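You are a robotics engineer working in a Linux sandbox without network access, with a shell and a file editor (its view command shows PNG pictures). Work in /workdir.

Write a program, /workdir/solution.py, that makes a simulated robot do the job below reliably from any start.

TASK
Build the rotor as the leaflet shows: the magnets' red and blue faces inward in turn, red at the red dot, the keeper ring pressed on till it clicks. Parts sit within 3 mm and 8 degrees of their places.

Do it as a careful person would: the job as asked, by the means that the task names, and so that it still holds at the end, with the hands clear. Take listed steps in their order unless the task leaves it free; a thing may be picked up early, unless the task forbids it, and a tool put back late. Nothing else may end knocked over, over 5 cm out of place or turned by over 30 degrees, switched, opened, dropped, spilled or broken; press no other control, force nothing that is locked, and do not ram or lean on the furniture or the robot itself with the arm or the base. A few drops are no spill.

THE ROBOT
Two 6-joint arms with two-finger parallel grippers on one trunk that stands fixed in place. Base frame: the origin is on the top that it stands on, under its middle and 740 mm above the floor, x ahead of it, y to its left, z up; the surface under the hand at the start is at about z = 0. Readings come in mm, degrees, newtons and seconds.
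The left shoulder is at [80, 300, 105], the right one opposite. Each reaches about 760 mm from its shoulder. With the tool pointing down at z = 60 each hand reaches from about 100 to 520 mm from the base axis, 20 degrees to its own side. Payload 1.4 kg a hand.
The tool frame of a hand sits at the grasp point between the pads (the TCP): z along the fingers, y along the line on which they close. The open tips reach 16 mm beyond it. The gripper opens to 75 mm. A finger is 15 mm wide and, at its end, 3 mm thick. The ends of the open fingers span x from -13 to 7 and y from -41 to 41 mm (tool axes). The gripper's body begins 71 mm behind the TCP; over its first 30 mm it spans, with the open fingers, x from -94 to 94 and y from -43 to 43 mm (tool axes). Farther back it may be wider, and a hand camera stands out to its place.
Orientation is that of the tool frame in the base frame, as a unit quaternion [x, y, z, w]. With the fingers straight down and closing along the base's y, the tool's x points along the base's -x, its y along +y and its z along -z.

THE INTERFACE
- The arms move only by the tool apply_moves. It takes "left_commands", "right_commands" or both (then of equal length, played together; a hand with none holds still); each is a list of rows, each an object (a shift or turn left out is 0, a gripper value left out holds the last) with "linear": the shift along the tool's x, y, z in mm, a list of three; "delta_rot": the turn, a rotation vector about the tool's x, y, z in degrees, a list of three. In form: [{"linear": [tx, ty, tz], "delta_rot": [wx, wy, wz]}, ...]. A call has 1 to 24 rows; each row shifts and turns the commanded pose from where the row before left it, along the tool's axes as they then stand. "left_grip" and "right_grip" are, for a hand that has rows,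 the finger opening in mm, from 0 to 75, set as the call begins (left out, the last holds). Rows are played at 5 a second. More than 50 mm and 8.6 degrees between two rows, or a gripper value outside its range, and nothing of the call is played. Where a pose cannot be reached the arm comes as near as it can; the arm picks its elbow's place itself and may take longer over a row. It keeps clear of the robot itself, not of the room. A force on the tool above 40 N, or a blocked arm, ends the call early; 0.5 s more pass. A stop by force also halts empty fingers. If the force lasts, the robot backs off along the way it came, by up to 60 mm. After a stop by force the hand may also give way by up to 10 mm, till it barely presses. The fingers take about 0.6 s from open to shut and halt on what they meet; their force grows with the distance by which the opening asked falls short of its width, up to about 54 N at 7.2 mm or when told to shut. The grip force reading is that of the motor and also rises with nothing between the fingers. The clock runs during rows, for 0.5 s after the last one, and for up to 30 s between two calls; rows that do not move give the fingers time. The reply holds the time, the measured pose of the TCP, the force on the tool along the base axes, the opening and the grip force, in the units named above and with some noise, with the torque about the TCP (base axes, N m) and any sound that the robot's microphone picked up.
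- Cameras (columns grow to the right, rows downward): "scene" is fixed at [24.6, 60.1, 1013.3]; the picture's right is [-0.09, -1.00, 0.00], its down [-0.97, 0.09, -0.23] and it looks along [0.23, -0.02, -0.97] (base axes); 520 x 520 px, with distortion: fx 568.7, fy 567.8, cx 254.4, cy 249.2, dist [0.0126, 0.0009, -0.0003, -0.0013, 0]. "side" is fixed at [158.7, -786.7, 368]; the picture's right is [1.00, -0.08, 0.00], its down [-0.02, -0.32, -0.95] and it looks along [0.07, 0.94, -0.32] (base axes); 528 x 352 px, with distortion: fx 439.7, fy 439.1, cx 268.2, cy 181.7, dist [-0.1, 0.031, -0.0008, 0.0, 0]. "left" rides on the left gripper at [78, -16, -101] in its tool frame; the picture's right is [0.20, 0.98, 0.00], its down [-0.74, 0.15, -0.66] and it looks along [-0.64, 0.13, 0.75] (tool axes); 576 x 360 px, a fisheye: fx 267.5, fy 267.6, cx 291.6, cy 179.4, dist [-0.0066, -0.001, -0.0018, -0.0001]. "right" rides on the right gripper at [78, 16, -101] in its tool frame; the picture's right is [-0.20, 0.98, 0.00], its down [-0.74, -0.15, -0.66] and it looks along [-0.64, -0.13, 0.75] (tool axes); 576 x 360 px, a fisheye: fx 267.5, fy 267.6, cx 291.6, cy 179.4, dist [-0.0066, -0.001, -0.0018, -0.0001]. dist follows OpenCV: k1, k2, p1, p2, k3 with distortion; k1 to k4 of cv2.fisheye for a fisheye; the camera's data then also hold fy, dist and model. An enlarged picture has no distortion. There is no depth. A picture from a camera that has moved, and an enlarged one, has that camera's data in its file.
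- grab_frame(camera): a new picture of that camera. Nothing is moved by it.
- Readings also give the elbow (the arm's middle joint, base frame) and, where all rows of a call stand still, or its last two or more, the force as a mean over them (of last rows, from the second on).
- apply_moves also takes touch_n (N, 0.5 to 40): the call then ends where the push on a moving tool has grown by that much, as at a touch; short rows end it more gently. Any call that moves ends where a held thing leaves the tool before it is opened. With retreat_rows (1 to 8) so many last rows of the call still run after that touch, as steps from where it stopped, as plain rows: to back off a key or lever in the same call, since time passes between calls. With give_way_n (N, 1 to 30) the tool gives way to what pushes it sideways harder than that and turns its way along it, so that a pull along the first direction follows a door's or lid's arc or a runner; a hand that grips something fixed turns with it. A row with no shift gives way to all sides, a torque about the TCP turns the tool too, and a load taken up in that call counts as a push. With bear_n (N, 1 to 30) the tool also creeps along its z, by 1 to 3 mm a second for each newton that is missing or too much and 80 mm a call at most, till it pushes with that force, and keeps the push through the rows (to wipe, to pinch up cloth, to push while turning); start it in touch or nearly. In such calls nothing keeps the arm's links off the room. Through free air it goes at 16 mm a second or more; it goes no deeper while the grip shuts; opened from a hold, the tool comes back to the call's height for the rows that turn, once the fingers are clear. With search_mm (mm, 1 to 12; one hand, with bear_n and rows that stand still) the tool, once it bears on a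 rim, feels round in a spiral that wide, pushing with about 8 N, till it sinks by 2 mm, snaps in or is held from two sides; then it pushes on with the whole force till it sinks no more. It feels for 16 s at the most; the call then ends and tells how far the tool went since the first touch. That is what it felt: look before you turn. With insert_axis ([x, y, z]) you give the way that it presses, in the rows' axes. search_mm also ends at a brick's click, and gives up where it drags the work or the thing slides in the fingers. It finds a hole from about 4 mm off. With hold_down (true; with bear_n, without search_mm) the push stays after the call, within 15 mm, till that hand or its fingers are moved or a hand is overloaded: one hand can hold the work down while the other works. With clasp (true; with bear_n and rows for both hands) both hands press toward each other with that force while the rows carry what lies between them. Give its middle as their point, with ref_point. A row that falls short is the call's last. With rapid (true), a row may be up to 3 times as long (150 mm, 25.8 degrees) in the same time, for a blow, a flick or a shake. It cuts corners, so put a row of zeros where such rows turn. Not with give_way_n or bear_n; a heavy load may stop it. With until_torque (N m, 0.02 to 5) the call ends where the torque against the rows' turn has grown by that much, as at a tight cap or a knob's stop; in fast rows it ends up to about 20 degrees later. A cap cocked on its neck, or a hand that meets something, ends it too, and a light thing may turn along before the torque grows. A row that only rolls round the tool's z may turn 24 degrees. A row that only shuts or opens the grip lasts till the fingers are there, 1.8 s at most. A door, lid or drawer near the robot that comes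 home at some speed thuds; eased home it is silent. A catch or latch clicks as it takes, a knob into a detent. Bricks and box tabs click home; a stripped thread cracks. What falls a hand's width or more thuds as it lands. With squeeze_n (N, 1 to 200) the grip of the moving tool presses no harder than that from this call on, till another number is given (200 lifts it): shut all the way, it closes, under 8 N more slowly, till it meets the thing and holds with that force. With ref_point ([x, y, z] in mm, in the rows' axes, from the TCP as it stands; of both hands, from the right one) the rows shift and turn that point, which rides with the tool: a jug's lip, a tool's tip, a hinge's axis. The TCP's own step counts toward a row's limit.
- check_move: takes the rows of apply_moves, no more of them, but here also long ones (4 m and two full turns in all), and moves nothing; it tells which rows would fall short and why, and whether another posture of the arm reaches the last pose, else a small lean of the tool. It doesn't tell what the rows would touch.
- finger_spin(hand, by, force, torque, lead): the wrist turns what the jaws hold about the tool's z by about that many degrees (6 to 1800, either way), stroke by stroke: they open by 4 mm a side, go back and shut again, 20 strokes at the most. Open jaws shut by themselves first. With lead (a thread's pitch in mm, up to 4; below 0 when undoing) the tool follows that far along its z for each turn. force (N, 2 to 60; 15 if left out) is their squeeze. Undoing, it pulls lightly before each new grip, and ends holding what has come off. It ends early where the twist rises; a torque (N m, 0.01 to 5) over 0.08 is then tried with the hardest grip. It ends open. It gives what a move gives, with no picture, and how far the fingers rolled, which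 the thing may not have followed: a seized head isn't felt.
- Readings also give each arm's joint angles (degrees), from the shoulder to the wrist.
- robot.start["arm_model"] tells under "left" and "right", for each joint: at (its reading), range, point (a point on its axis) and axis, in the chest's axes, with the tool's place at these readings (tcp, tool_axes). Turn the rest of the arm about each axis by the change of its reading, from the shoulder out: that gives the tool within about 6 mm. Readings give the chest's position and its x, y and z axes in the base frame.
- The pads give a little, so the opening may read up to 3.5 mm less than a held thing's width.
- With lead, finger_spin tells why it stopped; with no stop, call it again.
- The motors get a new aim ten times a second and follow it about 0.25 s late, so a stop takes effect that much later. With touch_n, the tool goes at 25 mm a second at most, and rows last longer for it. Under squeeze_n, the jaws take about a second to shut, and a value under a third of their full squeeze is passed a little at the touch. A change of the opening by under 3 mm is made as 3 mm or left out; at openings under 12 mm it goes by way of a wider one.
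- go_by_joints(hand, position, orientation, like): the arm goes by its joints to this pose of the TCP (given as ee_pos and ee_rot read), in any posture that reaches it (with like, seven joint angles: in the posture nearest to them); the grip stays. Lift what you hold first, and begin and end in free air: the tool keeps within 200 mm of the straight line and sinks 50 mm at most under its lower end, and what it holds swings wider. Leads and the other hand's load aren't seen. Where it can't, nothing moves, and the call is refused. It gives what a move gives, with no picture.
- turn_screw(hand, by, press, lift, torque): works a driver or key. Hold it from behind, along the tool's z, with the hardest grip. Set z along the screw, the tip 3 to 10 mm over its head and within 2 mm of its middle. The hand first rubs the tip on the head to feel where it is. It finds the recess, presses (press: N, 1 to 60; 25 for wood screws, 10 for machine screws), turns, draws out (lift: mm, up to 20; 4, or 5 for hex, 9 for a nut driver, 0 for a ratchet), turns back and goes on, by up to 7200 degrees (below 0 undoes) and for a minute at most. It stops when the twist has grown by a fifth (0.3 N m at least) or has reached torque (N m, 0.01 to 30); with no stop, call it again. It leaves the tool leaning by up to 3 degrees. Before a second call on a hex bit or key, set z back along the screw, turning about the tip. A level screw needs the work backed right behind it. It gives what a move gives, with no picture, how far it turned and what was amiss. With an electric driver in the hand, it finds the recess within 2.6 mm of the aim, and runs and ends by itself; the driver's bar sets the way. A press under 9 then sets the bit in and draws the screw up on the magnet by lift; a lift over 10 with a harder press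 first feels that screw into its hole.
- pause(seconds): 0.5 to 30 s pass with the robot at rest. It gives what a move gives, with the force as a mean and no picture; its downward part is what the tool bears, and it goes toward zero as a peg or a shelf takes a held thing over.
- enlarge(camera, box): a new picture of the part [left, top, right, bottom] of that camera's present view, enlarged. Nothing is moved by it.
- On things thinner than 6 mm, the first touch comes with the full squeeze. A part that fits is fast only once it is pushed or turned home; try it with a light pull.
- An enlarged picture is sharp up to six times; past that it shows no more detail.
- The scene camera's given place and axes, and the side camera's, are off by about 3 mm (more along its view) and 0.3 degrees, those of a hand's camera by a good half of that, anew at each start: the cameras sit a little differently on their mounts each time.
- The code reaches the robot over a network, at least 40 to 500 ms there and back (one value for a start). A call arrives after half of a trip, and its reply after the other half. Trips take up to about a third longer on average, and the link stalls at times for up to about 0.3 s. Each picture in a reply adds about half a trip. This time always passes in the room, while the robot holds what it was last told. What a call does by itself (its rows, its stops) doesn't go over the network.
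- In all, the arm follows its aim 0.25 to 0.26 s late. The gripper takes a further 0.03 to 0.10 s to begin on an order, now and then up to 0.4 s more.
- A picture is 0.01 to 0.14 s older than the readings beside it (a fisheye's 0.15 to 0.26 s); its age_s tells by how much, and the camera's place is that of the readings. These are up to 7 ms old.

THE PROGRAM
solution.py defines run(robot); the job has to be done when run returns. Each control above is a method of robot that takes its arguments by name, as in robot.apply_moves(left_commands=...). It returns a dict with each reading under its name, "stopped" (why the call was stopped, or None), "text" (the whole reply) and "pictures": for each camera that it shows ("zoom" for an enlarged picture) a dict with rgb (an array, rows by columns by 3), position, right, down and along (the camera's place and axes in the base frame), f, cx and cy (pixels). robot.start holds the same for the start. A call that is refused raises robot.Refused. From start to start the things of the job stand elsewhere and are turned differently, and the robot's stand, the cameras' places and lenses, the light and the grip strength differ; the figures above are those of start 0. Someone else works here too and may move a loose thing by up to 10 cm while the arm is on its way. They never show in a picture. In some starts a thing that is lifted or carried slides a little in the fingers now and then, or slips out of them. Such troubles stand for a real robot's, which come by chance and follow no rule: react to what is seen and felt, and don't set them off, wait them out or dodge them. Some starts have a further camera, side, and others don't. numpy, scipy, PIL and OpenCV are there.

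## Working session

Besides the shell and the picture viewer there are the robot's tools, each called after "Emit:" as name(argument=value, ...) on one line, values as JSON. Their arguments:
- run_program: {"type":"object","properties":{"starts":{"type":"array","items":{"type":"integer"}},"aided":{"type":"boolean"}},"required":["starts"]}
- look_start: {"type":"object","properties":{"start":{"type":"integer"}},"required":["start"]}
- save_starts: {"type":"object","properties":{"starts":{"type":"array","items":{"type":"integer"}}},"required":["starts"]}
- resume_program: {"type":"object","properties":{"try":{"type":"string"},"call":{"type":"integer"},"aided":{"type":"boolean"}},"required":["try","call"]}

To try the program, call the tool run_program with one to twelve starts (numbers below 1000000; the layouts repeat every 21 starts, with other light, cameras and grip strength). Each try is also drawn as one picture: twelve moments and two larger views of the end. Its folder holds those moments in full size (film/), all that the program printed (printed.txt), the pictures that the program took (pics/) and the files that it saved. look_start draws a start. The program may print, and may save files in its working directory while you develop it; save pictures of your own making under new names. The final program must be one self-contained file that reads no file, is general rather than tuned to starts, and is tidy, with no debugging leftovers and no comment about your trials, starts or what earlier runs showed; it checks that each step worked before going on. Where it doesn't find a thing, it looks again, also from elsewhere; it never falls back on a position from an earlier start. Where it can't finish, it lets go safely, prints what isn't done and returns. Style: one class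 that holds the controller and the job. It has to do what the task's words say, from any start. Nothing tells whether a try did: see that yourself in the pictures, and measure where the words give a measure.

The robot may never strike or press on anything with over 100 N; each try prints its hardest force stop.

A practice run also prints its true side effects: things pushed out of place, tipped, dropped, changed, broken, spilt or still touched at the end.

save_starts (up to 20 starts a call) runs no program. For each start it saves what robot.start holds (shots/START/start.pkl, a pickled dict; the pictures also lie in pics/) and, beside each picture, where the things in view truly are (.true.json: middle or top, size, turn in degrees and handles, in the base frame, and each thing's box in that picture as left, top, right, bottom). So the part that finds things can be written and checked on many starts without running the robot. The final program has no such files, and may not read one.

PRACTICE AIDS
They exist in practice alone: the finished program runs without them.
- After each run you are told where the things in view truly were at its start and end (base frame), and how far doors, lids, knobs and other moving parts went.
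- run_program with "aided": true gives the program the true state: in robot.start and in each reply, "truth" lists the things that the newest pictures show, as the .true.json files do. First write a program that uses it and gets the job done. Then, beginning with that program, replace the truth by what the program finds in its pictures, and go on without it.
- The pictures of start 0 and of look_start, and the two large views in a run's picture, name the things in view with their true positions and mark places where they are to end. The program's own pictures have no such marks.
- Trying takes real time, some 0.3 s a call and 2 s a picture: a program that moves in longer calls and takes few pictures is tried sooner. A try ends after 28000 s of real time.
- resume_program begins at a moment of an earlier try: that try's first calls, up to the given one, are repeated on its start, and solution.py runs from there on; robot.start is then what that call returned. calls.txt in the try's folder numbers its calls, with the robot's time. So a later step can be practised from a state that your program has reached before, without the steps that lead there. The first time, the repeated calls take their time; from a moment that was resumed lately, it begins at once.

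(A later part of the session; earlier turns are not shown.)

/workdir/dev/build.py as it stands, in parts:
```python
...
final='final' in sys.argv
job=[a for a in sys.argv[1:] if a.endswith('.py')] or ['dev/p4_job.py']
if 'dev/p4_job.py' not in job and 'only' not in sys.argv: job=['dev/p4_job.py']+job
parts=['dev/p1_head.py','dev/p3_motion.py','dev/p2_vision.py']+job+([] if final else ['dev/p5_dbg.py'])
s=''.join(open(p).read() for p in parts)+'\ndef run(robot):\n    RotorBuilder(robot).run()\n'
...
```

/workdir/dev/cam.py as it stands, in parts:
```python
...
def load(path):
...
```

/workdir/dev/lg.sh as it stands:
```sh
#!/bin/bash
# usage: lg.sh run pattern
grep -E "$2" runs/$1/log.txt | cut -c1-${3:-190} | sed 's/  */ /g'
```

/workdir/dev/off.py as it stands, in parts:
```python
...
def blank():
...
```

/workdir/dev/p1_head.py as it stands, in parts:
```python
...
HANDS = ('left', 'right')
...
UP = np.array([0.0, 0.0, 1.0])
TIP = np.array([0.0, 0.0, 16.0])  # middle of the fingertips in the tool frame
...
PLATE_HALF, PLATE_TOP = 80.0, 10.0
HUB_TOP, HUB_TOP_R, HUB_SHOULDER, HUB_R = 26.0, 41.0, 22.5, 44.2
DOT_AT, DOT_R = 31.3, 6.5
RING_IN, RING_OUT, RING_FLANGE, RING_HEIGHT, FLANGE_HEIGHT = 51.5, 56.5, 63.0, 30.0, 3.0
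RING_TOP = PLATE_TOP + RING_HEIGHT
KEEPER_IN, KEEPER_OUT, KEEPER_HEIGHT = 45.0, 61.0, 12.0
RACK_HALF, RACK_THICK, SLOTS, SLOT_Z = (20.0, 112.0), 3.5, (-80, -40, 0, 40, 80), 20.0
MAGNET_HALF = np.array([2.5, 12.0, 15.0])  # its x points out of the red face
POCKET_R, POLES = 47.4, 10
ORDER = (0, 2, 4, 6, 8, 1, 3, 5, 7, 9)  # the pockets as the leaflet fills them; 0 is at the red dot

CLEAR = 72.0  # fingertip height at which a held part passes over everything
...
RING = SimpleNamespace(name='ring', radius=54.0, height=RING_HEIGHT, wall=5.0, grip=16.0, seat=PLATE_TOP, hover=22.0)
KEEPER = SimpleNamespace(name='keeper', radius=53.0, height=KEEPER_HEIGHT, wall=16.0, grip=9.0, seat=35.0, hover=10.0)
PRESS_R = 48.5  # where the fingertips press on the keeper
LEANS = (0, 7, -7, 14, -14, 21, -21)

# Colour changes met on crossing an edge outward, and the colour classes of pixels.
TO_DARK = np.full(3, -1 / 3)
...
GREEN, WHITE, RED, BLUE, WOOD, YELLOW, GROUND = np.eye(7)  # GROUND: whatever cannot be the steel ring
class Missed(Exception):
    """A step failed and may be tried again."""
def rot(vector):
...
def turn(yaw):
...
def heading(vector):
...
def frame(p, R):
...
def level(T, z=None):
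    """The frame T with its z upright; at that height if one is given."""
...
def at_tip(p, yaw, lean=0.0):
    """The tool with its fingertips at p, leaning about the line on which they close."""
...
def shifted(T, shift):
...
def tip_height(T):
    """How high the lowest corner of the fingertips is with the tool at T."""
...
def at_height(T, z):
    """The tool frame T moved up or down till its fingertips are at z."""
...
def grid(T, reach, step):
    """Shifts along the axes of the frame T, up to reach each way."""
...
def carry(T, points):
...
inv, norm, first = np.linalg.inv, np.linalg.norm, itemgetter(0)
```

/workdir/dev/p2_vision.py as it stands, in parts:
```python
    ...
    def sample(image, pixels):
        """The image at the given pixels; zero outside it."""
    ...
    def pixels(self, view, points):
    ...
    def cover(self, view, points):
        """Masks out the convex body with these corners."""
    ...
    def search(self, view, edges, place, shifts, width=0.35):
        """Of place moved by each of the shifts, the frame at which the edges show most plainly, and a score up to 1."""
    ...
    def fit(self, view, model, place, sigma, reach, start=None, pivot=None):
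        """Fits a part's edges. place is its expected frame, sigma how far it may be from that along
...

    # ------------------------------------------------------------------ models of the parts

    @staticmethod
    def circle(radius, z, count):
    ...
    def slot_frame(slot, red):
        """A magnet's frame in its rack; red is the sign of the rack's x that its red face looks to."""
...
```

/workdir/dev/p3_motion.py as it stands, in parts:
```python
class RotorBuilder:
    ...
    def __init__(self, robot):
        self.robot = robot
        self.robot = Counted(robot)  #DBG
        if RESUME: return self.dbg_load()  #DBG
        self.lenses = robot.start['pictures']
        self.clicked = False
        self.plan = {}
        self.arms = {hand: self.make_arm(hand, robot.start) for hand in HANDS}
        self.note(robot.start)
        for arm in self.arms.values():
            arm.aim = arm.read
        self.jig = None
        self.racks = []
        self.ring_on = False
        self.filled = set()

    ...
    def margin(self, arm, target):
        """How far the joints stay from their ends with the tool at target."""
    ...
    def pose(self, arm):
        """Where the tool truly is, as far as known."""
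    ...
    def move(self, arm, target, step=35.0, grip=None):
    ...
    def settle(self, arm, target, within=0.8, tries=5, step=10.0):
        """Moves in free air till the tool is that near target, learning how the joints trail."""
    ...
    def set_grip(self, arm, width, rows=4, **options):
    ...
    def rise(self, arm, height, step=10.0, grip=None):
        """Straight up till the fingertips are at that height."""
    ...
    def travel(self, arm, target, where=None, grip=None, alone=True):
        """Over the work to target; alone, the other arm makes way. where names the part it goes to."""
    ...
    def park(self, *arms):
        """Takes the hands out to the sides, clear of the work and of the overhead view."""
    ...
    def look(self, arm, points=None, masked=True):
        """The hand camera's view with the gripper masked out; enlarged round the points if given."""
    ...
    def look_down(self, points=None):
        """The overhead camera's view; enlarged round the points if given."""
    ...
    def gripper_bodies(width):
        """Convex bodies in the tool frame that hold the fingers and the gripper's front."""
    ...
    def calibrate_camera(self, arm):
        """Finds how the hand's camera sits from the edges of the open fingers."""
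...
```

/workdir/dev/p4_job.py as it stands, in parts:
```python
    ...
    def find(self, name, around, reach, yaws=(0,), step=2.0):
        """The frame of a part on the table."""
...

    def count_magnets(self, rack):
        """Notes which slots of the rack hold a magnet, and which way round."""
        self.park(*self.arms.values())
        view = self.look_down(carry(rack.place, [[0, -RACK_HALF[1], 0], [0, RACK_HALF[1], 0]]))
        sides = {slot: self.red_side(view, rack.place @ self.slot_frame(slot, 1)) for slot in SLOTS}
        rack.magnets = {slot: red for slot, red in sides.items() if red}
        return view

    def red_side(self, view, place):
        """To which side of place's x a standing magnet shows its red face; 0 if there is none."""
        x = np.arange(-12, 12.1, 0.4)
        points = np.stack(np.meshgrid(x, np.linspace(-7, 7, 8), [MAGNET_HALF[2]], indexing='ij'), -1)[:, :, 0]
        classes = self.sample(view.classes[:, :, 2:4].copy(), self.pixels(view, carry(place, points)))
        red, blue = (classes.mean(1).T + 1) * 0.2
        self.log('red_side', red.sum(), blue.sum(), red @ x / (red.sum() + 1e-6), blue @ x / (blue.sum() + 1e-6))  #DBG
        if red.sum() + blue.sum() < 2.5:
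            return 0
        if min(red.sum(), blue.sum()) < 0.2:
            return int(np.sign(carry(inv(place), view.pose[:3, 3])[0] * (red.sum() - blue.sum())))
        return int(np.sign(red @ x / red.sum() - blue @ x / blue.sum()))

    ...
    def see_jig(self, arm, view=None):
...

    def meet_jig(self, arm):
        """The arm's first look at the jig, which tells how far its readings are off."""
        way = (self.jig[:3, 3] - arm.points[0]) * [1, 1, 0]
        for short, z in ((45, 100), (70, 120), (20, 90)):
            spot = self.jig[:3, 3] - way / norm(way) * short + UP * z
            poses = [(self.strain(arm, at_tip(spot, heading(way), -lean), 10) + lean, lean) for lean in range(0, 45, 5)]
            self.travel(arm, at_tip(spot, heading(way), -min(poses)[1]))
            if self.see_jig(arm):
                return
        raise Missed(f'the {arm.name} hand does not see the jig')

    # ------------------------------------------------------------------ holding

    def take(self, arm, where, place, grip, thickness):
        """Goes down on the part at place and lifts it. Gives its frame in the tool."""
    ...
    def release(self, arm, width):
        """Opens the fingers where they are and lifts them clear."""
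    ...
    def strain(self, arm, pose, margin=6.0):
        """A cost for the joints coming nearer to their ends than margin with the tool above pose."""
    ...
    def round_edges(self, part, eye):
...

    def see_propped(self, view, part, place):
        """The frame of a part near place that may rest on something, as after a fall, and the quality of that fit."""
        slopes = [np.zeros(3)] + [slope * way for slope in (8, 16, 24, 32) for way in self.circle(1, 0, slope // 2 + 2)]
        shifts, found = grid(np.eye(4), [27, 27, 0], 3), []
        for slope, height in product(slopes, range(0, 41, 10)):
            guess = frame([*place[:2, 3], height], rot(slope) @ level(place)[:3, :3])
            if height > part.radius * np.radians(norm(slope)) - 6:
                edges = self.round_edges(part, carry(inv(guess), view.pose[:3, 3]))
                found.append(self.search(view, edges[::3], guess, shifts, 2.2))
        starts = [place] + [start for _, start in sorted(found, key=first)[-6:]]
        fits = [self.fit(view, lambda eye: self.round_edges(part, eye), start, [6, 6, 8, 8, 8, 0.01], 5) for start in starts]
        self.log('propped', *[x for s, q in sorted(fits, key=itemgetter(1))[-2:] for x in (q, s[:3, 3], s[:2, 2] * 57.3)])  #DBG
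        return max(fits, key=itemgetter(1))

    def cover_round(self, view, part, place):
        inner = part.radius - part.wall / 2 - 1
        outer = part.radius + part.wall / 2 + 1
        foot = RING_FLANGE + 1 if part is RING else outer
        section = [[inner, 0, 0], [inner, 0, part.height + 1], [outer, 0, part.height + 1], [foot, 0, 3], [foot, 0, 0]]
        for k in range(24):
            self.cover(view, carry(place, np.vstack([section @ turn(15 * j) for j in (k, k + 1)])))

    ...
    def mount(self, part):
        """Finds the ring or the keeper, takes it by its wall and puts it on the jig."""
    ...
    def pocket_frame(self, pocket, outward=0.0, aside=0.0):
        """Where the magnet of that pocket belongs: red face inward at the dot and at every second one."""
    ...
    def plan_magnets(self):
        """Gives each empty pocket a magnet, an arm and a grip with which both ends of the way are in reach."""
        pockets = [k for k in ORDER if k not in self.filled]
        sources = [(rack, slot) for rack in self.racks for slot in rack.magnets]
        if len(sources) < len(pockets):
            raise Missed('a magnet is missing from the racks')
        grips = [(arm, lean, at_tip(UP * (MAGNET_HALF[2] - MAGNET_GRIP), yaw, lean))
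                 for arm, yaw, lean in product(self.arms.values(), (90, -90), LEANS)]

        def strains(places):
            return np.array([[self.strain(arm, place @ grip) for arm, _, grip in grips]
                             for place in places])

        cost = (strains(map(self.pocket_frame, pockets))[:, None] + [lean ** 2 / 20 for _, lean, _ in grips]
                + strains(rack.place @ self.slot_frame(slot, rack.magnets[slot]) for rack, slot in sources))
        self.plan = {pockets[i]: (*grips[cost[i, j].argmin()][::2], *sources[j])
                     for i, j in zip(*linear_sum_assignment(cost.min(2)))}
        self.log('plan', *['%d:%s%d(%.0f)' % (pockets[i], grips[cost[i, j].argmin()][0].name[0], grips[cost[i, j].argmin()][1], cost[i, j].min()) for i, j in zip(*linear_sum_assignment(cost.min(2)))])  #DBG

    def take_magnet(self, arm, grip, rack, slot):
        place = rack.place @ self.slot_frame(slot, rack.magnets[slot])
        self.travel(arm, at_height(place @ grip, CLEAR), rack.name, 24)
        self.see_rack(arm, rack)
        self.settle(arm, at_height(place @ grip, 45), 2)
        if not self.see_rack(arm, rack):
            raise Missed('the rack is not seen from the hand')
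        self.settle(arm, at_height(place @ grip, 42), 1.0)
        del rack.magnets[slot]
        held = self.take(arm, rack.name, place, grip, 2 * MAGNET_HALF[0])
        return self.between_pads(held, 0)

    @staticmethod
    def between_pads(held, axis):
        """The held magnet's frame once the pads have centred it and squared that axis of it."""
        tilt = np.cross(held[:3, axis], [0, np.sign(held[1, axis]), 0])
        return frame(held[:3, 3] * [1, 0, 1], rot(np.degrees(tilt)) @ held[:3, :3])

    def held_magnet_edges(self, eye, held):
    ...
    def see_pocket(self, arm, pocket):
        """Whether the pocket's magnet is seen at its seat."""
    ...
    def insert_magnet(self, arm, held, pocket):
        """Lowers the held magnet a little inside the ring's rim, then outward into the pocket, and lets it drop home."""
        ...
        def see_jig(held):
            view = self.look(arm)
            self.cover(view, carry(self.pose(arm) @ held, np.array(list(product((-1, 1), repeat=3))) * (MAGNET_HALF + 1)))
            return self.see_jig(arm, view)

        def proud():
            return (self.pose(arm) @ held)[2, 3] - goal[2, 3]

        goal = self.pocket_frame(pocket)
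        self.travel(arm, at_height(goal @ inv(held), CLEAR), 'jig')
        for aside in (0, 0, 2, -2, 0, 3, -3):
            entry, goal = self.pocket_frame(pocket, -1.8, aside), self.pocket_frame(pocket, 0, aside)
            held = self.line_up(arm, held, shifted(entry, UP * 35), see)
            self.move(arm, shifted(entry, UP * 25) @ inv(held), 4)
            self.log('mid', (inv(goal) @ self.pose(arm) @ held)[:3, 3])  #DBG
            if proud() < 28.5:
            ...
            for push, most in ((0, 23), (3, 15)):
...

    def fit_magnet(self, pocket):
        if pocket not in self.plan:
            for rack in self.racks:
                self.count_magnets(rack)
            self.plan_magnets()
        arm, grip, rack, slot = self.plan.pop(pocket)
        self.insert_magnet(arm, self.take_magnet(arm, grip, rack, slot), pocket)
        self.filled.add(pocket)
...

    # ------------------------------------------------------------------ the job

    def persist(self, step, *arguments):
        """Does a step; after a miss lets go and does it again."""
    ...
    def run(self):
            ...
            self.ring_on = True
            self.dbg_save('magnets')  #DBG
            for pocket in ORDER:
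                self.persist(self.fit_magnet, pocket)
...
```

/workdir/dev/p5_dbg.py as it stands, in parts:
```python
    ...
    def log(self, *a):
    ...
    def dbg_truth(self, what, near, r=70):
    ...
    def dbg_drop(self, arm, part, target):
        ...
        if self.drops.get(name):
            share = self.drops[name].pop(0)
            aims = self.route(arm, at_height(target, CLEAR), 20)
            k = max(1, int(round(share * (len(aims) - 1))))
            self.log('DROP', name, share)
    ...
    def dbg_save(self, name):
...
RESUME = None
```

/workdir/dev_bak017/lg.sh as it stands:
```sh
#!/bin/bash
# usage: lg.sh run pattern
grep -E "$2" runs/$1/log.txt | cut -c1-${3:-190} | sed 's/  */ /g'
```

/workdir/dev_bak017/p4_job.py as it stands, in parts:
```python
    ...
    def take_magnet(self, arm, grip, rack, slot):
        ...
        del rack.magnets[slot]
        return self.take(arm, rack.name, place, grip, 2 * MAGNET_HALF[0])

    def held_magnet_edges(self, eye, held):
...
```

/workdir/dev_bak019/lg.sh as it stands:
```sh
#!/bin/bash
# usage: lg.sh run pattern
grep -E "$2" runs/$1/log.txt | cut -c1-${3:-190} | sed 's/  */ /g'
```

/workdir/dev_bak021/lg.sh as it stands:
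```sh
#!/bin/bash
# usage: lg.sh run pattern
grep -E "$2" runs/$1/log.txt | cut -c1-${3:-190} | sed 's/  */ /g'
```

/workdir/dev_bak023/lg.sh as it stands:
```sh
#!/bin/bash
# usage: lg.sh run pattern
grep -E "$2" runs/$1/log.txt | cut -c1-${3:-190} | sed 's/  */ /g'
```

```bash
cd /workdir; cp -r dev dev_bak024; python3 dev/build.py final; cp solution.py final_024.py; grep -h red_side runs/02[34]_*/log.txt runs/019_*/log.txt | awk '{r=$(NF-3);b=$(NF-2); if(r+b>=2.5){t=r+b; m=(r<b?r:b); d=$(NF-1)-$NF; if(d<0)d=-d; print t,m,d,($(NF-1)+$NF)/2}}' | python3 -c "
import sys,numpy as np
a=np.loadtxt(sys.stdin); print(len(a),a.min(0),a.max(0))"
python3 - <<'E'
def sub(p,*pairs):
    s=open(p).read()
    for a,b in pairs:
        assert s.count(a)==1,(p,a,s.count(a))
        s=s.replace(a,b)
    open(p,'w').write(s)
sub('dev/p1_head.py',
("POCKET_R, POLES = 47.4, 10\n","CORNERS = np.array(list(product((-1, 1), repeat=3)))\nPOCKET_R, POLES = 47.4, 10\n"),
("LEANS = (0, 7, -7, 14, -14, 21, -21)\n","LEANS = (0, 7, -7, 14, -14, 21, -21)\nSLANT = 38.0  # the lean at which a flat magnet is taken; a quarter turn from there stands it up\n"))
sub('dev/p3_motion.py',
("        self.jig = None\n","        self.jig = self.keeper = None\n"))
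sub('dev/p2_vision.py',
("    # ------------------------------------------------------------------ models of the parts\n",
'''    def seek(self, view, model, guesses, shifts, sigma, also=()):
        """Fits a part from the most promising of many guesses at its frame. Gives the best frame and its quality."""
        found = [self.search(view, model(carry(inv(guess), view.pose[:3, 3]))[::3], guess, shifts, 2.2)
                 for guess in guesses]
        starts = [*also] + [start for _, start in sorted(found, key=first)[-6:]]
        fits = [self.fit(view, model, start, sigma, 5) for start in starts]
        self.log('seek', *[x for s, q in sorted(fits, key=itemgetter(1))[-2:] for x in (q, s[:3, 3], s[2, :3] * 100)])  #DBG
        return max(fits, key=itemgetter(1))

    # ------------------------------------------------------------------ models of the parts
'''))
s=open('dev/p4_job.py').read()
a=s.index("    def see_propped(self"); b=s.index("    def cover_round(self")
s=s[:a]+'''    def see_propped(self, view, part, place):
        """The frame of a part near place that may rest on something, as after a fall, and the quality of that fit."""
        slopes = [slope * way for slope in (8, 16, 24, 32) for way in self.circle(1, 0, slope // 2 + 2)]
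        guesses = [frame([*place[:2, 3], height], rot(slope) @ level(place)[:3, :3])
                   for slope, height in product([np.zeros(3)] + slopes, range(0, 41, 10))
                   if height > part.radius * np.radians(norm(slope)) - 6]
        return self.seek(view, lambda eye: self.round_edges(part, eye), guesses, grid(np.eye(4), [27, 27, 0], 3),
                         [6, 6, 8, 8, 8, 0.01], [place])

'''+s[b:]
a=s.index("    def meet_jig(self"); b=s.index("    # ------------------------------------------------------------------ holding")
s=s[:a]+'''    def gaze(self, arm, spot, aside=0.0):
        """Takes the open fingers to spot, the camera toward the shoulder, leaning no more than the reach asks."""
        poses = [at_tip(spot, heading(spot - arm.points[0]) + aside, -lean) for lean in range(0, 45, 5)]
        self.travel(arm, min(poses, key=lambda pose: self.strain(arm, pose, 10) + tilt(pose)), 'jig', 75)

    def meet_jig(self, arm):
        """The arm's first look at the jig, which tells how far its readings are off."""
        way = (self.jig[:3, 3] - arm.points[0]) * [1, 1, 0]
        for short, z in ((45, 100), (70, 120), (20, 90)):
            self.gaze(arm, self.jig[:3, 3] - way / norm(way) * short + UP * z)
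            if self.see_jig(arm):
                return
        raise Missed(f'the {arm.name} hand does not see the jig')

'''+s[b:]
a=s.index("    def fit_magnet(self"); b=s.index("    # ------------------------------------------------------------------ the job")
s=s[:a]+'''    def check_pocket(self, arm, pocket):
        """Looks at the pocket from two heights, and notes it as filled if its magnet is seen at its seat."""
        self.filled.add(pocket)
        for width, height in ((30, CLEAR), (50, CLEAR + 25)):
            self.rise(arm, height)
            self.set_grip(arm, width, 2)
            if self.see_pocket(arm, pocket):
                return True
            self.log('NOT SEATED')  #DBG
        self.filled.remove(pocket)
        return False

    def fit_magnet(self, pocket):
        """Fills the pocket with its magnet, from the rack or from wherever an earlier attempt has left it."""
        arm, grip, rack, slot = self.plan[pocket]
        if slot not in rack.magnets:
            self.count_magnets(rack, [slot])
        if slot in rack.magnets:
            held = self.take_magnet(arm, grip, rack, slot)
        else:
            self.travel(arm, at_height(self.pocket_frame(pocket) @ grip, CLEAR), 'jig', 30)
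            if self.check_pocket(arm, pocket):
                return
            held = self.take_stray(arm, grip)
        self.insert_magnet(arm, self.between_pads(held), pocket)
        if not self.check_pocket(arm, pocket):
            raise Missed('a magnet is not seated in its pocket')

    # ------------------------------------------------------------------ a fallen magnet

    def ground(self, points, margin=0.0):
        """How high the work on the table stands under each of the points, or within margin of it."""
        radius = norm((points - self.jig[:3, 3])[:, :2], axis=1)
        heights = [np.select([radius < HUB_R - margin, radius < RING_OUT + margin], [HUB_TOP, RING_TOP])]
        boxes = [(self.jig, PLATE_HALF, PLATE_TOP), (self.keeper, KEEPER_OUT, KEEPER_HEIGHT)]
        for rack in self.racks:
            boxes += [(rack.place, RACK_HALF, RACK_THICK), (rack.place, (6, SLOTS[-1] + 15), SLOT_Z)]
            boxes += [(rack.place @ self.slot_frame(slot, 1), MAGNET_HALF[:2], SLOT_Z + MAGNET_HALF[2])
                      for slot in rack.magnets]
        for place, half, height in boxes:
            heights.append(height * np.all(abs(carry(inv(place), points)[:, :2]) - margin < half, axis=1))
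        return np.max(heights, axis=0)

    def awkward(self, arm, *poses):
        """A cost for the tool at these frames coming near the work with its fingers or camera, or straining the arm."""
        bulk = np.vstack(self.gripper_bodies(40) + [arm.mount[:3, 3] + 22 * CORNERS])
        points = np.vstack([carry(pose, bulk) for pose in poses])
        ground = self.ground(points, 15)
        if np.any((ground > 0) & (ground > points[:, 2] - 8)):
            return np.inf
        return sum(self.strain(arm, pose, 10) for pose in poses)

    def cover_known(self, view):
        """Masks out the red dot and the magnets in racks and pockets."""
        self.cover(view, carry(self.jig, self.circle(DOT_R + 2.5, HUB_TOP, 12) + [DOT_AT, 0, 0]))
        places = [rack.place @ self.slot_frame(slot, 1) for rack in self.racks for slot in rack.magnets]
        for place in places + [self.pocket_frame(pocket) for pocket in self.filled]:
            self.cover(view, carry(place, CORNERS * (MAGNET_HALF + 2.5)))

    def find_stray(self):
        """Roughly where the fallen magnet lies, and spots of bare table, as seen from above."""
        self.park(*self.arms.values())
        view = self.look_down()
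        self.cover_known(view)
        spots = grid(np.eye(4), [160, 420, 0], 2) + self.jig[:3, 3] * [0.9, 1, 0]
        uv = self.pixels(view, spots + UP * np.minimum(self.ground(spots) + 5, 30)[:, None])
        colour = self.sample(cv2.GaussianBlur((view.classes @ (RED + BLUE) > -1) * view.clear, (0, 0), 3), uv)
        self.log('stray', colour.max(), spots[colour.argmax()])  #DBG
        if colour.max() < 0.1:
            raise Missed('a fallen magnet is not seen')
        bare = self.sample(cv2.blur((view.classes @ GREEN > 0) * view.clear, (45, 45)), uv) > 0.9
        return spots[colour.argmax()], spots[bare & np.all(spots % 36 < 2, axis=1)]

    def see_stray(self, arm, guesses):
        """The fallen magnet's frame and the quality of that fit. An axis that is nearly upright is taken to be so."""
        view = self.look(arm, guesses[0][:3, 3] + 26 * CORNERS)
        self.cover_known(view)
        seen, quality = self.seek(view, self.magnet_edges, guesses, grid(np.eye(4), [12, 12, 0], 2), [4, 4, 4, 9, 9, 9])
        axis = seen[:3, abs(seen[2, :3]).argmax()]
        if abs(axis[2]) > 0.97:
            seen[:3, :3] = rot(np.degrees(np.cross(axis, UP * np.sign(axis[2])))) @ seen[:3, :3]
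        return seen, quality

    def examine_stray(self, arm, spot):
        """The frame of the magnet that lies near spot in any attitude."""
        floor, best = min(self.ground(spot[None])[0], HUB_TOP), (None, 0.45)
        attitudes = [turn(yaw) @ rot([0, pitch, 0]) @ rot([swing, 0, 0])
                     for pitch, step in ((0, 24), (32, 36), (-32, 36), (62, 45), (-62, 45), (90, 360), (-90, 360))
                     for yaw, swing in product(range(0, 360, step), range(0, 180, 15))]
        guesses = [frame(spot + UP * (floor + abs(R[2]) @ MAGNET_HALF), R) for R in attitudes]
        for aside in (0, 60, -60):
            self.gaze(arm, spot + UP * CLEAR, aside)
            best = max(best, self.see_stray(arm, guesses), key=itemgetter(1))
            if best[1] > 0.75:
                break
        if best[0] is None:
            raise Missed('a fallen magnet is not made out')
        return best[0]

    @staticmethod
    def slant_grip(place):
        """The tool's frame that takes a flat magnet by its edges, at the end that is to become its top."""
        return at_height(at_tip(carry(place, UP * 8), heading(place[:, 2]), SLANT), place[2, 3] - MAGNET_HALF[0] - 2)

    def plan_stray(self, arm, place, grip, spots):
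        """The next step for the fallen magnet: the tool's frames that take it and set it down, and the width taken.
        Upright, it is taken by its faces for good; flat and in the open, it is stood up; else it is laid in the open."""
        benches = [frame(spot, turn(yaw)) for spot, yaw in product(spots, range(0, 360, 45))
                   if 220 < norm((spot - arm.points[0])[:2]) < 380]
        for end in (place, place @ frame(np.zeros(3), rot([180, 0, 0]))):
            tool = end @ grip
            if end[2, 2] > 0.99 and self.ground(carry(tool, [TIP]), 5)[0] < tip_height(tool) and self.strain(arm, tool) < 30:
                return tool, None, 2 * MAGNET_HALF[0]
            tool = self.slant_grip(end)
            if abs(end[2, 0]) > 0.99 and self.awkward(arm, tool) < 60:
                stands = [shifted(bench, UP * (MAGNET_HALF[2] - 3)) for bench in benches]
                stand = min(stands, key=lambda T: self.awkward(arm, T @ inv(end) @ tool, T @ grip))
                return tool, stand @ inv(end) @ tool, 2 * MAGNET_HALF[1]
        corners, options = carry(place, CORNERS * MAGNET_HALF), []
        low, top = corners[:, 2].min(), corners[:, 2].max()
        spot = 0.3 * place[:3, 3] + 0.7 * corners[corners[:, 2] > top - 6].mean(0)
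        for axis, sense, lean in product(range(3), (1, -1), LEANS):
            across = place[:3, axis] * sense
            ground = self.ground(spot + np.outer((1, -1), across) * (MAGNET_HALF[axis] + 4), 2).max()
            tool = at_height(at_tip(spot, heading(across) - 90, lean), max(top - 9, low - 2, ground - 2))
            cost = 100 * across[2] ** 2 + 5 * max(0, ground + 5 - top) + abs(lean) / 3 + self.strain(arm, tool)
            options.append((cost + 3 * (axis != 1), tool, axis))
        _, tool, axis = min(options, key=first)
        # Held by its faces, it is set down askew, so that it falls flat.
        base = frame([*spot[:2], min(low, tip_height(tool) + 2)], turn(heading(place[:, 2])))
        askew = frame(np.zeros(3), rot(base[:3, :3].T @ tool[:3, 0] * 25 * (axis == 0)))
        flat = frame(UP * MAGNET_HALF[0], rot([0, 90, 0]))
        puts = [(bench @ askew @ inv(base) @ tool, self.slant_grip(bench @ flat)) for bench in benches]
        return tool, min(puts, key=lambda poses: self.awkward(arm, *poses))[0], 2 * MAGNET_HALF[axis]

    def take_stray(self, arm, grip):
        """Brings a fallen magnet upright, step by step, and takes it. Gives its frame in the tool."""
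        self.keeper = self.find(KEEPER.name, (350, 0), 520)
        for _ in range(5):
            spot, spots = self.find_stray()
            place = self.examine_stray(arm, spot)
            self.dbg_truth('stray', place[:3, 3], 18)  #DBG
            tool, put, width = self.plan_stray(arm, place, grip, spots)
            self.log('STRAY at', place[:3, 3], place[2, :3] * 100, 'w', width, 'tool', carry(tool, TIP), heading(-tool[:, 0]), tilt(tool), 'put', *(() if put is None else (carry(put, TIP), heading(-put[:, 0]), tilt(put))))  #DBG
            self.travel(arm, at_height(tool, CLEAR), 'jig', width + (14 if width > 10 else 20))
            above = UP * (abs(place[2, :3]) @ MAGNET_HALF + place[2, 3] + 12 - tip_height(tool))
            self.settle(arm, shifted(tool, above), 2)
            seen, quality = self.see_stray(arm, [place])
            shift = (seen - place)[:3, 3] * (quality > 0.5)
            self.settle(arm, shifted(tool, above + shift), 1.2)
            held = self.take(arm, 'jig', shifted(place, shift), inv(place) @ tool, width)
            if put is None:
                return held @ frame(np.zeros(3), rot([0 if place[2, 2] > 0 else 180, 0, 0]))
            self.travel(arm, at_height(put, CLEAR))
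            self.settle(arm, shifted(put, UP * 14), 2)
            self.move(arm, put, 3)
            self.release(arm, width + 16)
        raise Missed('a fallen magnet is not brought upright')

'''+s[b:]
open('dev/p4_job.py','w').write(s)
sub('dev/p4_job.py',
("""    def count_magnets(self, rack):
        \"\"\"Notes which slots of the rack hold a magnet, and which way round.\"\"\"""","""    def count_magnets(self, rack, slots=SLOTS):
        \"\"\"Notes which of these slots of the rack hold a magnet, and which way round.\"\"\""""),
("""for slot in SLOTS}
        rack.magnets = {slot: red for slot, red in sides.items() if red}""","""for slot in slots}
        rack.magnets.update({slot: red for slot, red in sides.items() if red})"""),
("""        if red.sum() + blue.sum() < 2.5:
            return 0
        if min(red.sum(), blue.sum()) < 0.2:
            return int(np.sign(carry(inv(place), view.pose[:3, 3])[0] * (red.sum() - blue.sum())))
""","""        if min(red.sum(), blue.sum()) < 0.5 or red.sum() + blue.sum() > 14:
            return 0
"""),
("""        pockets = [k for k in ORDER if k not in self.filled]
        sources = [(rack, slot) for rack in self.racks for slot in rack.magnets]
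        if len(sources) < len(pockets):
""","""        for rack in self.racks:
            self.count_magnets(rack, [slot for slot in SLOTS if slot not in rack.magnets])
        pockets, sources = ORDER, [(rack, slot) for rack in self.racks for slot in rack.magnets]
        if len(sources) < len(pockets):
"""),
("""        held = self.take(arm, rack.name, place, grip, 2 * MAGNET_HALF[0])
        return self.between_pads(held, 0)
""","""        return self.take(arm, rack.name, place, grip, 2 * MAGNET_HALF[0])
"""),
("""    def between_pads(held, axis):
        \"\"\"The held magnet's frame once the pads have centred it and squared that axis of it.\"\"\"
        tilt = np.cross(held[:3, axis], [0, np.sign(held[1, axis]), 0])
        return frame(held[:3, 3] * [1, 0, 1], rot(np.degrees(tilt)) @ held[:3, :3])
""","""    def between_pads(held):
        \"\"\"The held magnet's frame once the pads have centred and squared it.\"\"\"
        swing = np.cross(held[:3, 0], [0, np.sign(held[1, 0]), 0])
        return frame(held[:3, 3] * [1, 0, 1], rot(np.degrees(swing)) @ held[:3, :3])
"""),
("np.array(list(product((-1, 1), repeat=3))) * (MAGNET_HALF + 1)","CORNERS * (MAGNET_HALF + 1)"),
("""        goal = self.pocket_frame(pocket)
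        self.travel(arm, at_height(goal @ inv(held), CLEAR), 'jig')
""","""        goal = self.pocket_frame(pocket)
        self.dbg_drop(arm, 'magnet', goal @ inv(held))  #DBG
        self.travel(arm, at_height(goal @ inv(held), CLEAR), 'jig')
"""),
("""            self.dbg_save('magnets')  #DBG
""","""            self.persist(self.plan_magnets)
            self.dbg_save('magnets')  #DBG
"""))
s=open('dev/p5_dbg.py').read()
s=s.replace("""            share = self.drops[name].pop(0)
""","""            share = self.drops[name].pop(0)
            if share is None: return
""")
open('dev/p5_dbg.py','w').write(s)
E
cat > dev/x6.py <<'E'

    def run(self):
        import random
        random.seed(int(self.reply['left_ee_pos'][0] * 1000 + self.reply['right_ee_pos'][1] * 77))
        try:
            if not RESUME:
                for arm in self.arms.values():
                    self.calibrate_camera(arm)
                self.persist(self.find_jig)
                for side in (1, -1):
                    self.persist(self.find_rack, side)
                for hand in ('right', 'left'):
                    self.meet_jig(self.arms[hand])
                self.persist(self.mount, RING)
                self.ring_on = True
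                self.persist(self.plan_magnets)
            for pocket in ORDER[:4]:
                if pocket in self.filled: continue
                arm, grip, rack, slot = self.plan[pocket]
                self.drops = {'magnet': [random.uniform(0.05, 1.0)] if slot in rack.magnets else []}
                self.persist(self.fit_magnet, pocket)
                self.log('DONE', pocket)
            print('Fitted.')
        except Missed as reason:
            print('Not done:', reason, self.filled)
        self.park(*self.arms.values())
E
python3 dev/build.py dev/x6.py
cat > dev/t_plan.py <<'E'
exec(open('/workdir/dev/off.py').read())
b=blank(); b.__dict__.update(pickle.load(open(glob.glob('runs/024_start42/state_magnets*')[0],'rb'))); b.log=lambda *a:None
b.keeper=frame([363,-204,0],np.eye(3))
spots=grid(np.eye(4),[144,396,0],36)+[288,30,0]; spots=spots[b.ground(spots,40)==0]
for hand in HANDS:
  arm=b.arms[hand]; grip=at_tip(UP*8.5,90,0)
  for xy,z in (((300,30+arm.side*170),2.5),((320,30),28.5)):
    for yaw in (0,60,120):
        place=frame([*xy,z],turn(yaw)@rot([0,90,0])); t=time.time()
        tool,put,w=b.plan_stray(arm,place,grip,spots)
        print(hand,xy,yaw,'w',w,'tool',carry(tool,TIP).round(),round(heading(-tool[:,0])),round(tilt(tool)),'m',round(b.margin(arm,tool)),'put',carry(put,TIP).round(),round(heading(-put[:,0])),round(tilt(put)),'m',round(b.margin(arm,put)),round(b.margin(arm,at_height(put,72))),b.awkward(arm,put),round(time.time()-t,1))
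E
python3 dev/t_plan.py
```

```text
657 [ 5.29   1.6    2.47  -4.275] [12.37  3.25  6.8   4.9 ]
left (300, 200) 0 w 24.0 tool [300. 200.  -2.] 0 0 m 37 put [144. -42.  -2.] 180 0 m 19 19 0 1.8
left (300, 200) 60 w 24.0 tool [304. 207.   1.] 60 38 m 24 put [144. -43.  20.] -90 52 m 28 37 0 1.5
left (300, 200) 120 w 24.0 tool [300. 200.  -2.] -60 0 m 38 put [144. -42.  -2.] 0 0 m 33 17 0 1.7
left (320, 30) 0 w 24.0 tool [320.  30.  24.] 0 0 m 23 put [144. -42.  -2.] 180 0 m 19 19 0 2.9
left (320, 30) 60 w 24.0 tool [320.  30.  24.] 60 0 m 21 put [144. -42.  -2.] 180 0 m 19 19 0 2.9
left (320, 30) 120 w 24.0 tool [320.  30.  24.] -60 0 m 21 put [144. -42.  -2.] 0 0 m 33 17 0 2.9
right (300, -140) 0 w 24.0 tool [ 300. -140.   -2.] 0 0 m 34 put [144. -78.  -2.] 180 0 m 15 15 0 1.4
right (300, -140) 60 w 30.0 tool [ 300. -140.   -2.] -30 0 m 34 put [144. -78.  -2.] 90 0 m 36 19 0 1.3
right (300, -140) 120 w 24.0 tool [ 300. -140.   -2.] 120 0 m 35 put [144. -78.  -2.] 180 0 m 15 15 0 1.1
right (320, 30) 0 w 24.0 tool [320.  30.  25.] 0 7 m 21 put [144. -42.  -1.] 180 7 m 11 11 0 1.5
right (320, 30) 60 w 24.0 tool [320.  30.  25.] 60 7 m 23 put [144. -42.  -1.] 180 7 m 11 11 0 1.0
right (320, 30) 120 w 24.0 tool [320.  30.  24.] -60 0 m 15 put [144. -78.  -2.] 0 0 m 36 19 0 1.0
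```

```bash
cd /workdir; cat > dev/ed.py <<'E'
def sub(p,*pairs):
    s=open(p).read()
    for a,b in pairs:
        assert s.count(a)==1,(p,a,s.count(a))
        s=s.replace(a,b)
    open(p,'w').write(s)
E
python3 - <<'E'
exec(open('dev/ed.py').read())
sub('dev/p4_job.py',
("""    def count_magnets(self, rack, slots=SLOTS):
        \"\"\"Notes which of these slots of the rack hold a magnet, and which way round.\"\"\"""","""    def count_magnets(self, rack):
        \"\"\"Notes which slots of the rack hold a magnet, and which way round.\"\"\""""),
("""for slot in slots}
        rack.magnets.update({slot: red for slot, red in sides.items() if red})""","""for slot in SLOTS}
        rack.magnets = {slot: red for slot, red in sides.items() if red}"""),
("        if min(red.sum(), blue.sum()) < 0.5 or red.sum() + blue.sum() > 14:\n","        if min(red.sum(), blue.sum()) < 0.3 or red.sum() + blue.sum() < 2.5:\n"),
("""            self.count_magnets(rack, [slot for slot in SLOTS if slot not in rack.magnets])
""","""            if len(rack.magnets) < len(SLOTS):
                self.count_magnets(rack)
"""),
("""        if slot not in rack.magnets:
            self.count_magnets(rack, [slot])
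""",""),
("""        return spots[colour.argmax()], spots[bare & np.all(spots % 36 < 2, axis=1)]
""","""        return spots[colour.argmax()], spots[bare & np.all(spots % 36 < 2, axis=1) & (norm(spots, axis=1) > 220)]
"""),
("""        benches = [frame(spot, turn(yaw)) for spot, yaw in product(spots, range(0, 360, 45))
""","""        spots = sorted(spots, key=lambda spot: norm(spot - place[:3, 3]))
        benches = [frame(spot, turn(yaw)) for spot, yaw in product(spots, range(0, 360, 45))
"""))
E
python3 dev/build.py dev/x6.py
```

```text
(no output)
```

Emit:
run_program(starts=[0,4], aided=true)

```text
start 0: the program ran to its end; ended at 904 s after 432 calls; force stops 0; side effects: none; picture: runs/025_start0/film.png
truly, at the start (base frame, mm): steel rotor ring middle [379.0, 299.0, 15.0], turned 144.0 degrees; rotor magnet middle [235.0, 335.0, 20.0], turned -90.0 degrees; rotor magnet middle [235.0, 295.0, 20.0], turned -90.0 degrees; rotor magnet middle [235.0, 255.0, 20.0], turned 90.0 degrees; rotor magnet middle [235.0, 215.0, 20.0], turned -90.0 degrees; rotor magnet middle [235.0, 175.0, 20.0], turned 90.0 degrees; rotor magnet middle [235.0, -115.0, 20.0], turned 90.0 degrees; rotor magnet middle [235.0, -155.0, 20.0], turned 90.0 degrees; rotor magnet middle [235.0, -195.0, 20.0], turned -90.0 degrees; rotor magnet middle [235.0, -235.0, 20.0], turned 90.0 degrees; rotor magnet middle [235.0, -275.0, 20.0], turned -90.0 degrees; keeper ring middle [363.0, -204.0, 6.0], turned 174.0 degrees; leaflet middle [576.0, -59.0, 133.0], turned -98.0 degrees
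truly, at the end (base frame, mm): 
Not done: a fallen magnet is not seen {0, 2, 4}

start 4: the program ran to its end; ended at 679 s after 399 calls; force stops 0; side effects: none; picture: runs/025_start4/film.png
truly, at the start (base frame, mm): steel rotor ring middle [405.0, 173.0, 15.0], turned 76.0 degrees; rotor magnet middle [235.0, 285.0, 20.0], turned -90.0 degrees; rotor magnet middle [235.0, 245.0, 20.0], turned -90.0 degrees; rotor magnet middle [235.0, 205.0, 20.0], turned 90.0 degrees; rotor magnet middle [235.0, 165.0, 20.0], turned -90.0 degrees; rotor magnet middle [235.0, 125.0, 20.0], turned 90.0 degrees; rotor magnet middle [235.0, -165.0, 20.0], turned 90.0 degrees; rotor magnet middle [235.0, -205.0, 20.0], turned 90.0 degrees; rotor magnet middle [235.0, -245.0, 20.0], turned -90.0 degrees; rotor magnet middle [235.0, -285.0, 20.0], turned 90.0 degrees; rotor magnet middle [235.0, -325.0, 20.0], turned -90.0 degrees; keeper ring middle [383.0, -213.0, 6.0], turned 154.0 degrees; leaflet middle [627.0, -52.0, 133.0], turned -82.0 degrees
truly, at the end (base frame, mm): steel rotor ring middle [320.0, -20.0, 25.0], turned 53.0 degrees; rotor magnet middle [235.0, 285.0, 20.0], turned -90.0 degrees; rotor magnet middle [235.0, 245.0, 20.0], turned -90.0 degrees; rotor magnet middle [281.0, -48.0, 25.0], turned -54.0 degrees; rotor magnet middle [335.0, 25.0, 25.0], turned -18.0 degrees; rotor magnet middle [282.0, 8.0, 25.0], turned -126.0 degrees; rotor magnet middle [235.0, -165.0, 20.0], turned 90.0 degrees; rotor magnet middle [235.0, -205.0, 20.0], turned 90.0 degrees; rotor magnet middle [235.0, -245.0, 20.0], turned -90.0 degrees; rotor magnet middle [235.0, -285.0, 20.0], turned 90.0 degrees; rotor magnet middle [367.0, -20.0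, 25.0], turned 90.0 degrees; keeper ring middle [383.0, -213.0, 6.0], turned 154.0 degrees
Fitted.
```

```bash
cd /workdir; for s in 0 4; do echo == $s; dev/lg.sh 025_start$s "DROP|STRAY|TRUTH stray|MISSED [^d]|DONE|BLOCKED|!!|stopped" 200 | sed 's/rotor m//; s/ tool / T /; s/\.[0-9][0-9]\b//g' | cut -c1-160 | head -48; done
```

```text
== 0
[ 101 p21] DROP magnet 0
[ 130 p29] TRUTH stray  [268.0, 144.0, 5.0] yaw 96 tilt 80 [0.0, 11.0]
[ 130 p29] STRAY at [273.1 144.9 5.4] [100. -0. -0.1] w 24 T [273.1 144.9 0.9] 5 0 put [360. 145.3 -2. ] 90 0
[ 176 p33] TRUTH stray  [357.0, 142.0, 3.0] yaw 180 tilt 90 [0.0, 5.0]
[ 176 p33] STRAY at [360.6 145. 1.6] [100. 0. -0.] w 24 T [360.6 153. 0.5] 89 38 put [325.1 181.3 20. ] -0 52
[ 230 p37] TRUTH stray  [328.0, 177.0, 15.0] yaw 89 tilt 180 [0.0, 30.0]
[ 230 p37] STRAY at [332.5 179.8 14.6] [ -0. -0. 100.] w 5 T [332.5 179.8 23.1] -91 0 put
[ 269 p45] DONE 0
[ 284 p47] DROP magnet 0
[ 310 p55] TRUTH stray  [289.0, 136.0, 12.0] yaw 32 tilt 90 [0.0, 24.0]
[ 310 p55] STRAY at [293.3 135.1 11.7] [ -0. 100. 0.] w 5 T [293.3 135.1 14.7] -57 0 put [391.5 257.8 13.6] 45 25
[ 351 p59] TRUTH stray  [381.0, 262.0, 3.0] yaw 135 tilt 90 [0.0, 5.0]
[ 351 p59] STRAY at [383.8 265.5 1.3] [100. 0. -0.] w 24 T [378.2 259.8 0.2] -135 38 put [433.1 253.3 20. ] 0 52
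[ 417 p65] TRUTH stray  [436.0, 250.0, 15.0] yaw -91 tilt 0 [0.0, 30.0]
[ 417 p65] STRAY at [438.7 250.2 13.7] [ -0. -0. 100.] w 5 T [438.7 250.2 22.2] -90 0 put
[ 460 p75] DONE 2
[ 478 p77] DROP magnet 0
[ 507 p85] TRUTH stray  [254.0, 136.0, 6.0] yaw 11 tilt 76 [0.0, 12.0]
[ 507 p85] STRAY at [258.9 135.5 5.1] [ 97. 0.5 -24.5] w 24 T [257. 145.5 2.3] -79 0 put [360. 181.3 3.3] 90 0
[ 555 p89] TRUTH stray  [357.0, 192.0, 3.0] yaw 180 tilt 90 [0.0, 5.0]
[ 555 p89] STRAY at [360.7 195.1 2. ] [100. 0. -0.] w 24 T [360.7 203.1 0.9] 89 38 put [325.1 217.3 20. ] -0 52
[ 614 p93] STRAY at [332.3 215.5 14.3] [ -0. -0. 100.] w 5 T [332.3 215.5 22.8] -91 0 put
[ 658 p101] DONE 4
[ 685 p103] DROP magnet 0
[ 717 p111] STRAY at [ 291.8 -125.3 10.3] [ 0. 100. -0.] w 5 T [ 291.8 -125.3 13.3] 2 0 put [ 317.7 -286.7 13.6] 90 25
[ 762 p115] STRAY at [ 306.2 -285.8 -0.2] [100. 0. 0.] w 24 T [ 306.3 -293.8 -1.4] -89 38 put [ 360.8 -321.9 20. ] 45 52
[ 806 p117] MISSED a fallen magnet is not seen
[ 830 p123] MISSED a fallen magnet is not seen
[ 854 p129] MISSED a fallen magnet is not seen
[ 878 p135] MISSED a fallen magnet is not seen
[ 902 p141] MISSED a fallen magnet is not seen
== 4
[ 98 p19] DROP magnet 0
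[ 127 p28] TRUTH stray  [382.0, -136.0, 3.0] yaw 80 tilt 90 [0.0, 5.0]
[ 127 p28] STRAY at [ 385.2 -133.7 7.2] [100. 0. 0.] w 30 T [ 385.2 -133.7 2.7] 79 0 put [ 397.2 -323.3 -2. ] 0 0
[ 161 p32] TRUTH stray  [395.0, -313.0, 3.0] yaw 0 tilt 90 [0.0, 5.0]
[ 161 p32] STRAY at [ 396.5 -321.5 5.5] [100. 0. -0.] w 24 T [ 396.4 -329.5 4.3] -90 38 put [ 434.3 -359.3 20. ] 0 52
[ 192 p33] mv r 4 tip [ 442.7 -361. 33.3] tilt [ -0.1 -54.8] yaw 0.4 w 39 F [0.7, -0.2, -0.1] !!right hand out of reach, approached as far as the arm can: row 1
[ 204 p36] STRAY at [ 435.6 -357.3 15.3] [ 0. -0. 100.] w 5 T [ 435.6 -357.3 23.8] 91 0 put
[ 244 p46] DONE 0
[ 269 p48] DROP magnet 0
[ 291 p56] STRAY at [283.2 85.8 15.8] [ -0. -0. 100.] w 5 T [283.2 85.8 24.3] -52 0 put
[ 320 p66] DONE 2
[ 335 p68] DROP magnet 0
[ 365 p77] STRAY at [250. 52.5 16.1] [100. 0. -0.] w 24 T [250. 52.5 11.6] -30 0 put [325.2 180.7 -2. ] 90 0
[ 407 p81] STRAY at [328.1 182. 0.7] [100. 0. 0.] w 24 T [328.2 190. -0.4] 89 38 put [325.2 215.6 20. ] -90 52
[ 461 p85] STRAY at [326.2 217.6 13.5] [ -0. -0. 100.] w 5 T [326.2 217.6 22. ] -1 0 put
[ 496 p95] DONE 4
[ 510 p97] DROP magnet 0
[ 532 p105] STRAY at [252.2 94. 5.9] [-91.8 39.8 -0.1] w 30 T [245.5 97.7 4. ] -29 0 put [325.2 108.7 5.2] -0 0
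[ 579 p111] STRAY at [335.4 108. 2. ] [-100. 0. -0.] w 24 T [335.5 116. 0.9] 89 38 put [326.3 108.7 20. ] 0 52
[ 632 p115] STRAY at [329.6 105.1 13.3] [ -0. 0. 100.] w 5 T [329.6 105.1 21.8] -90 0 put
[ 673 p125] DONE 6
```

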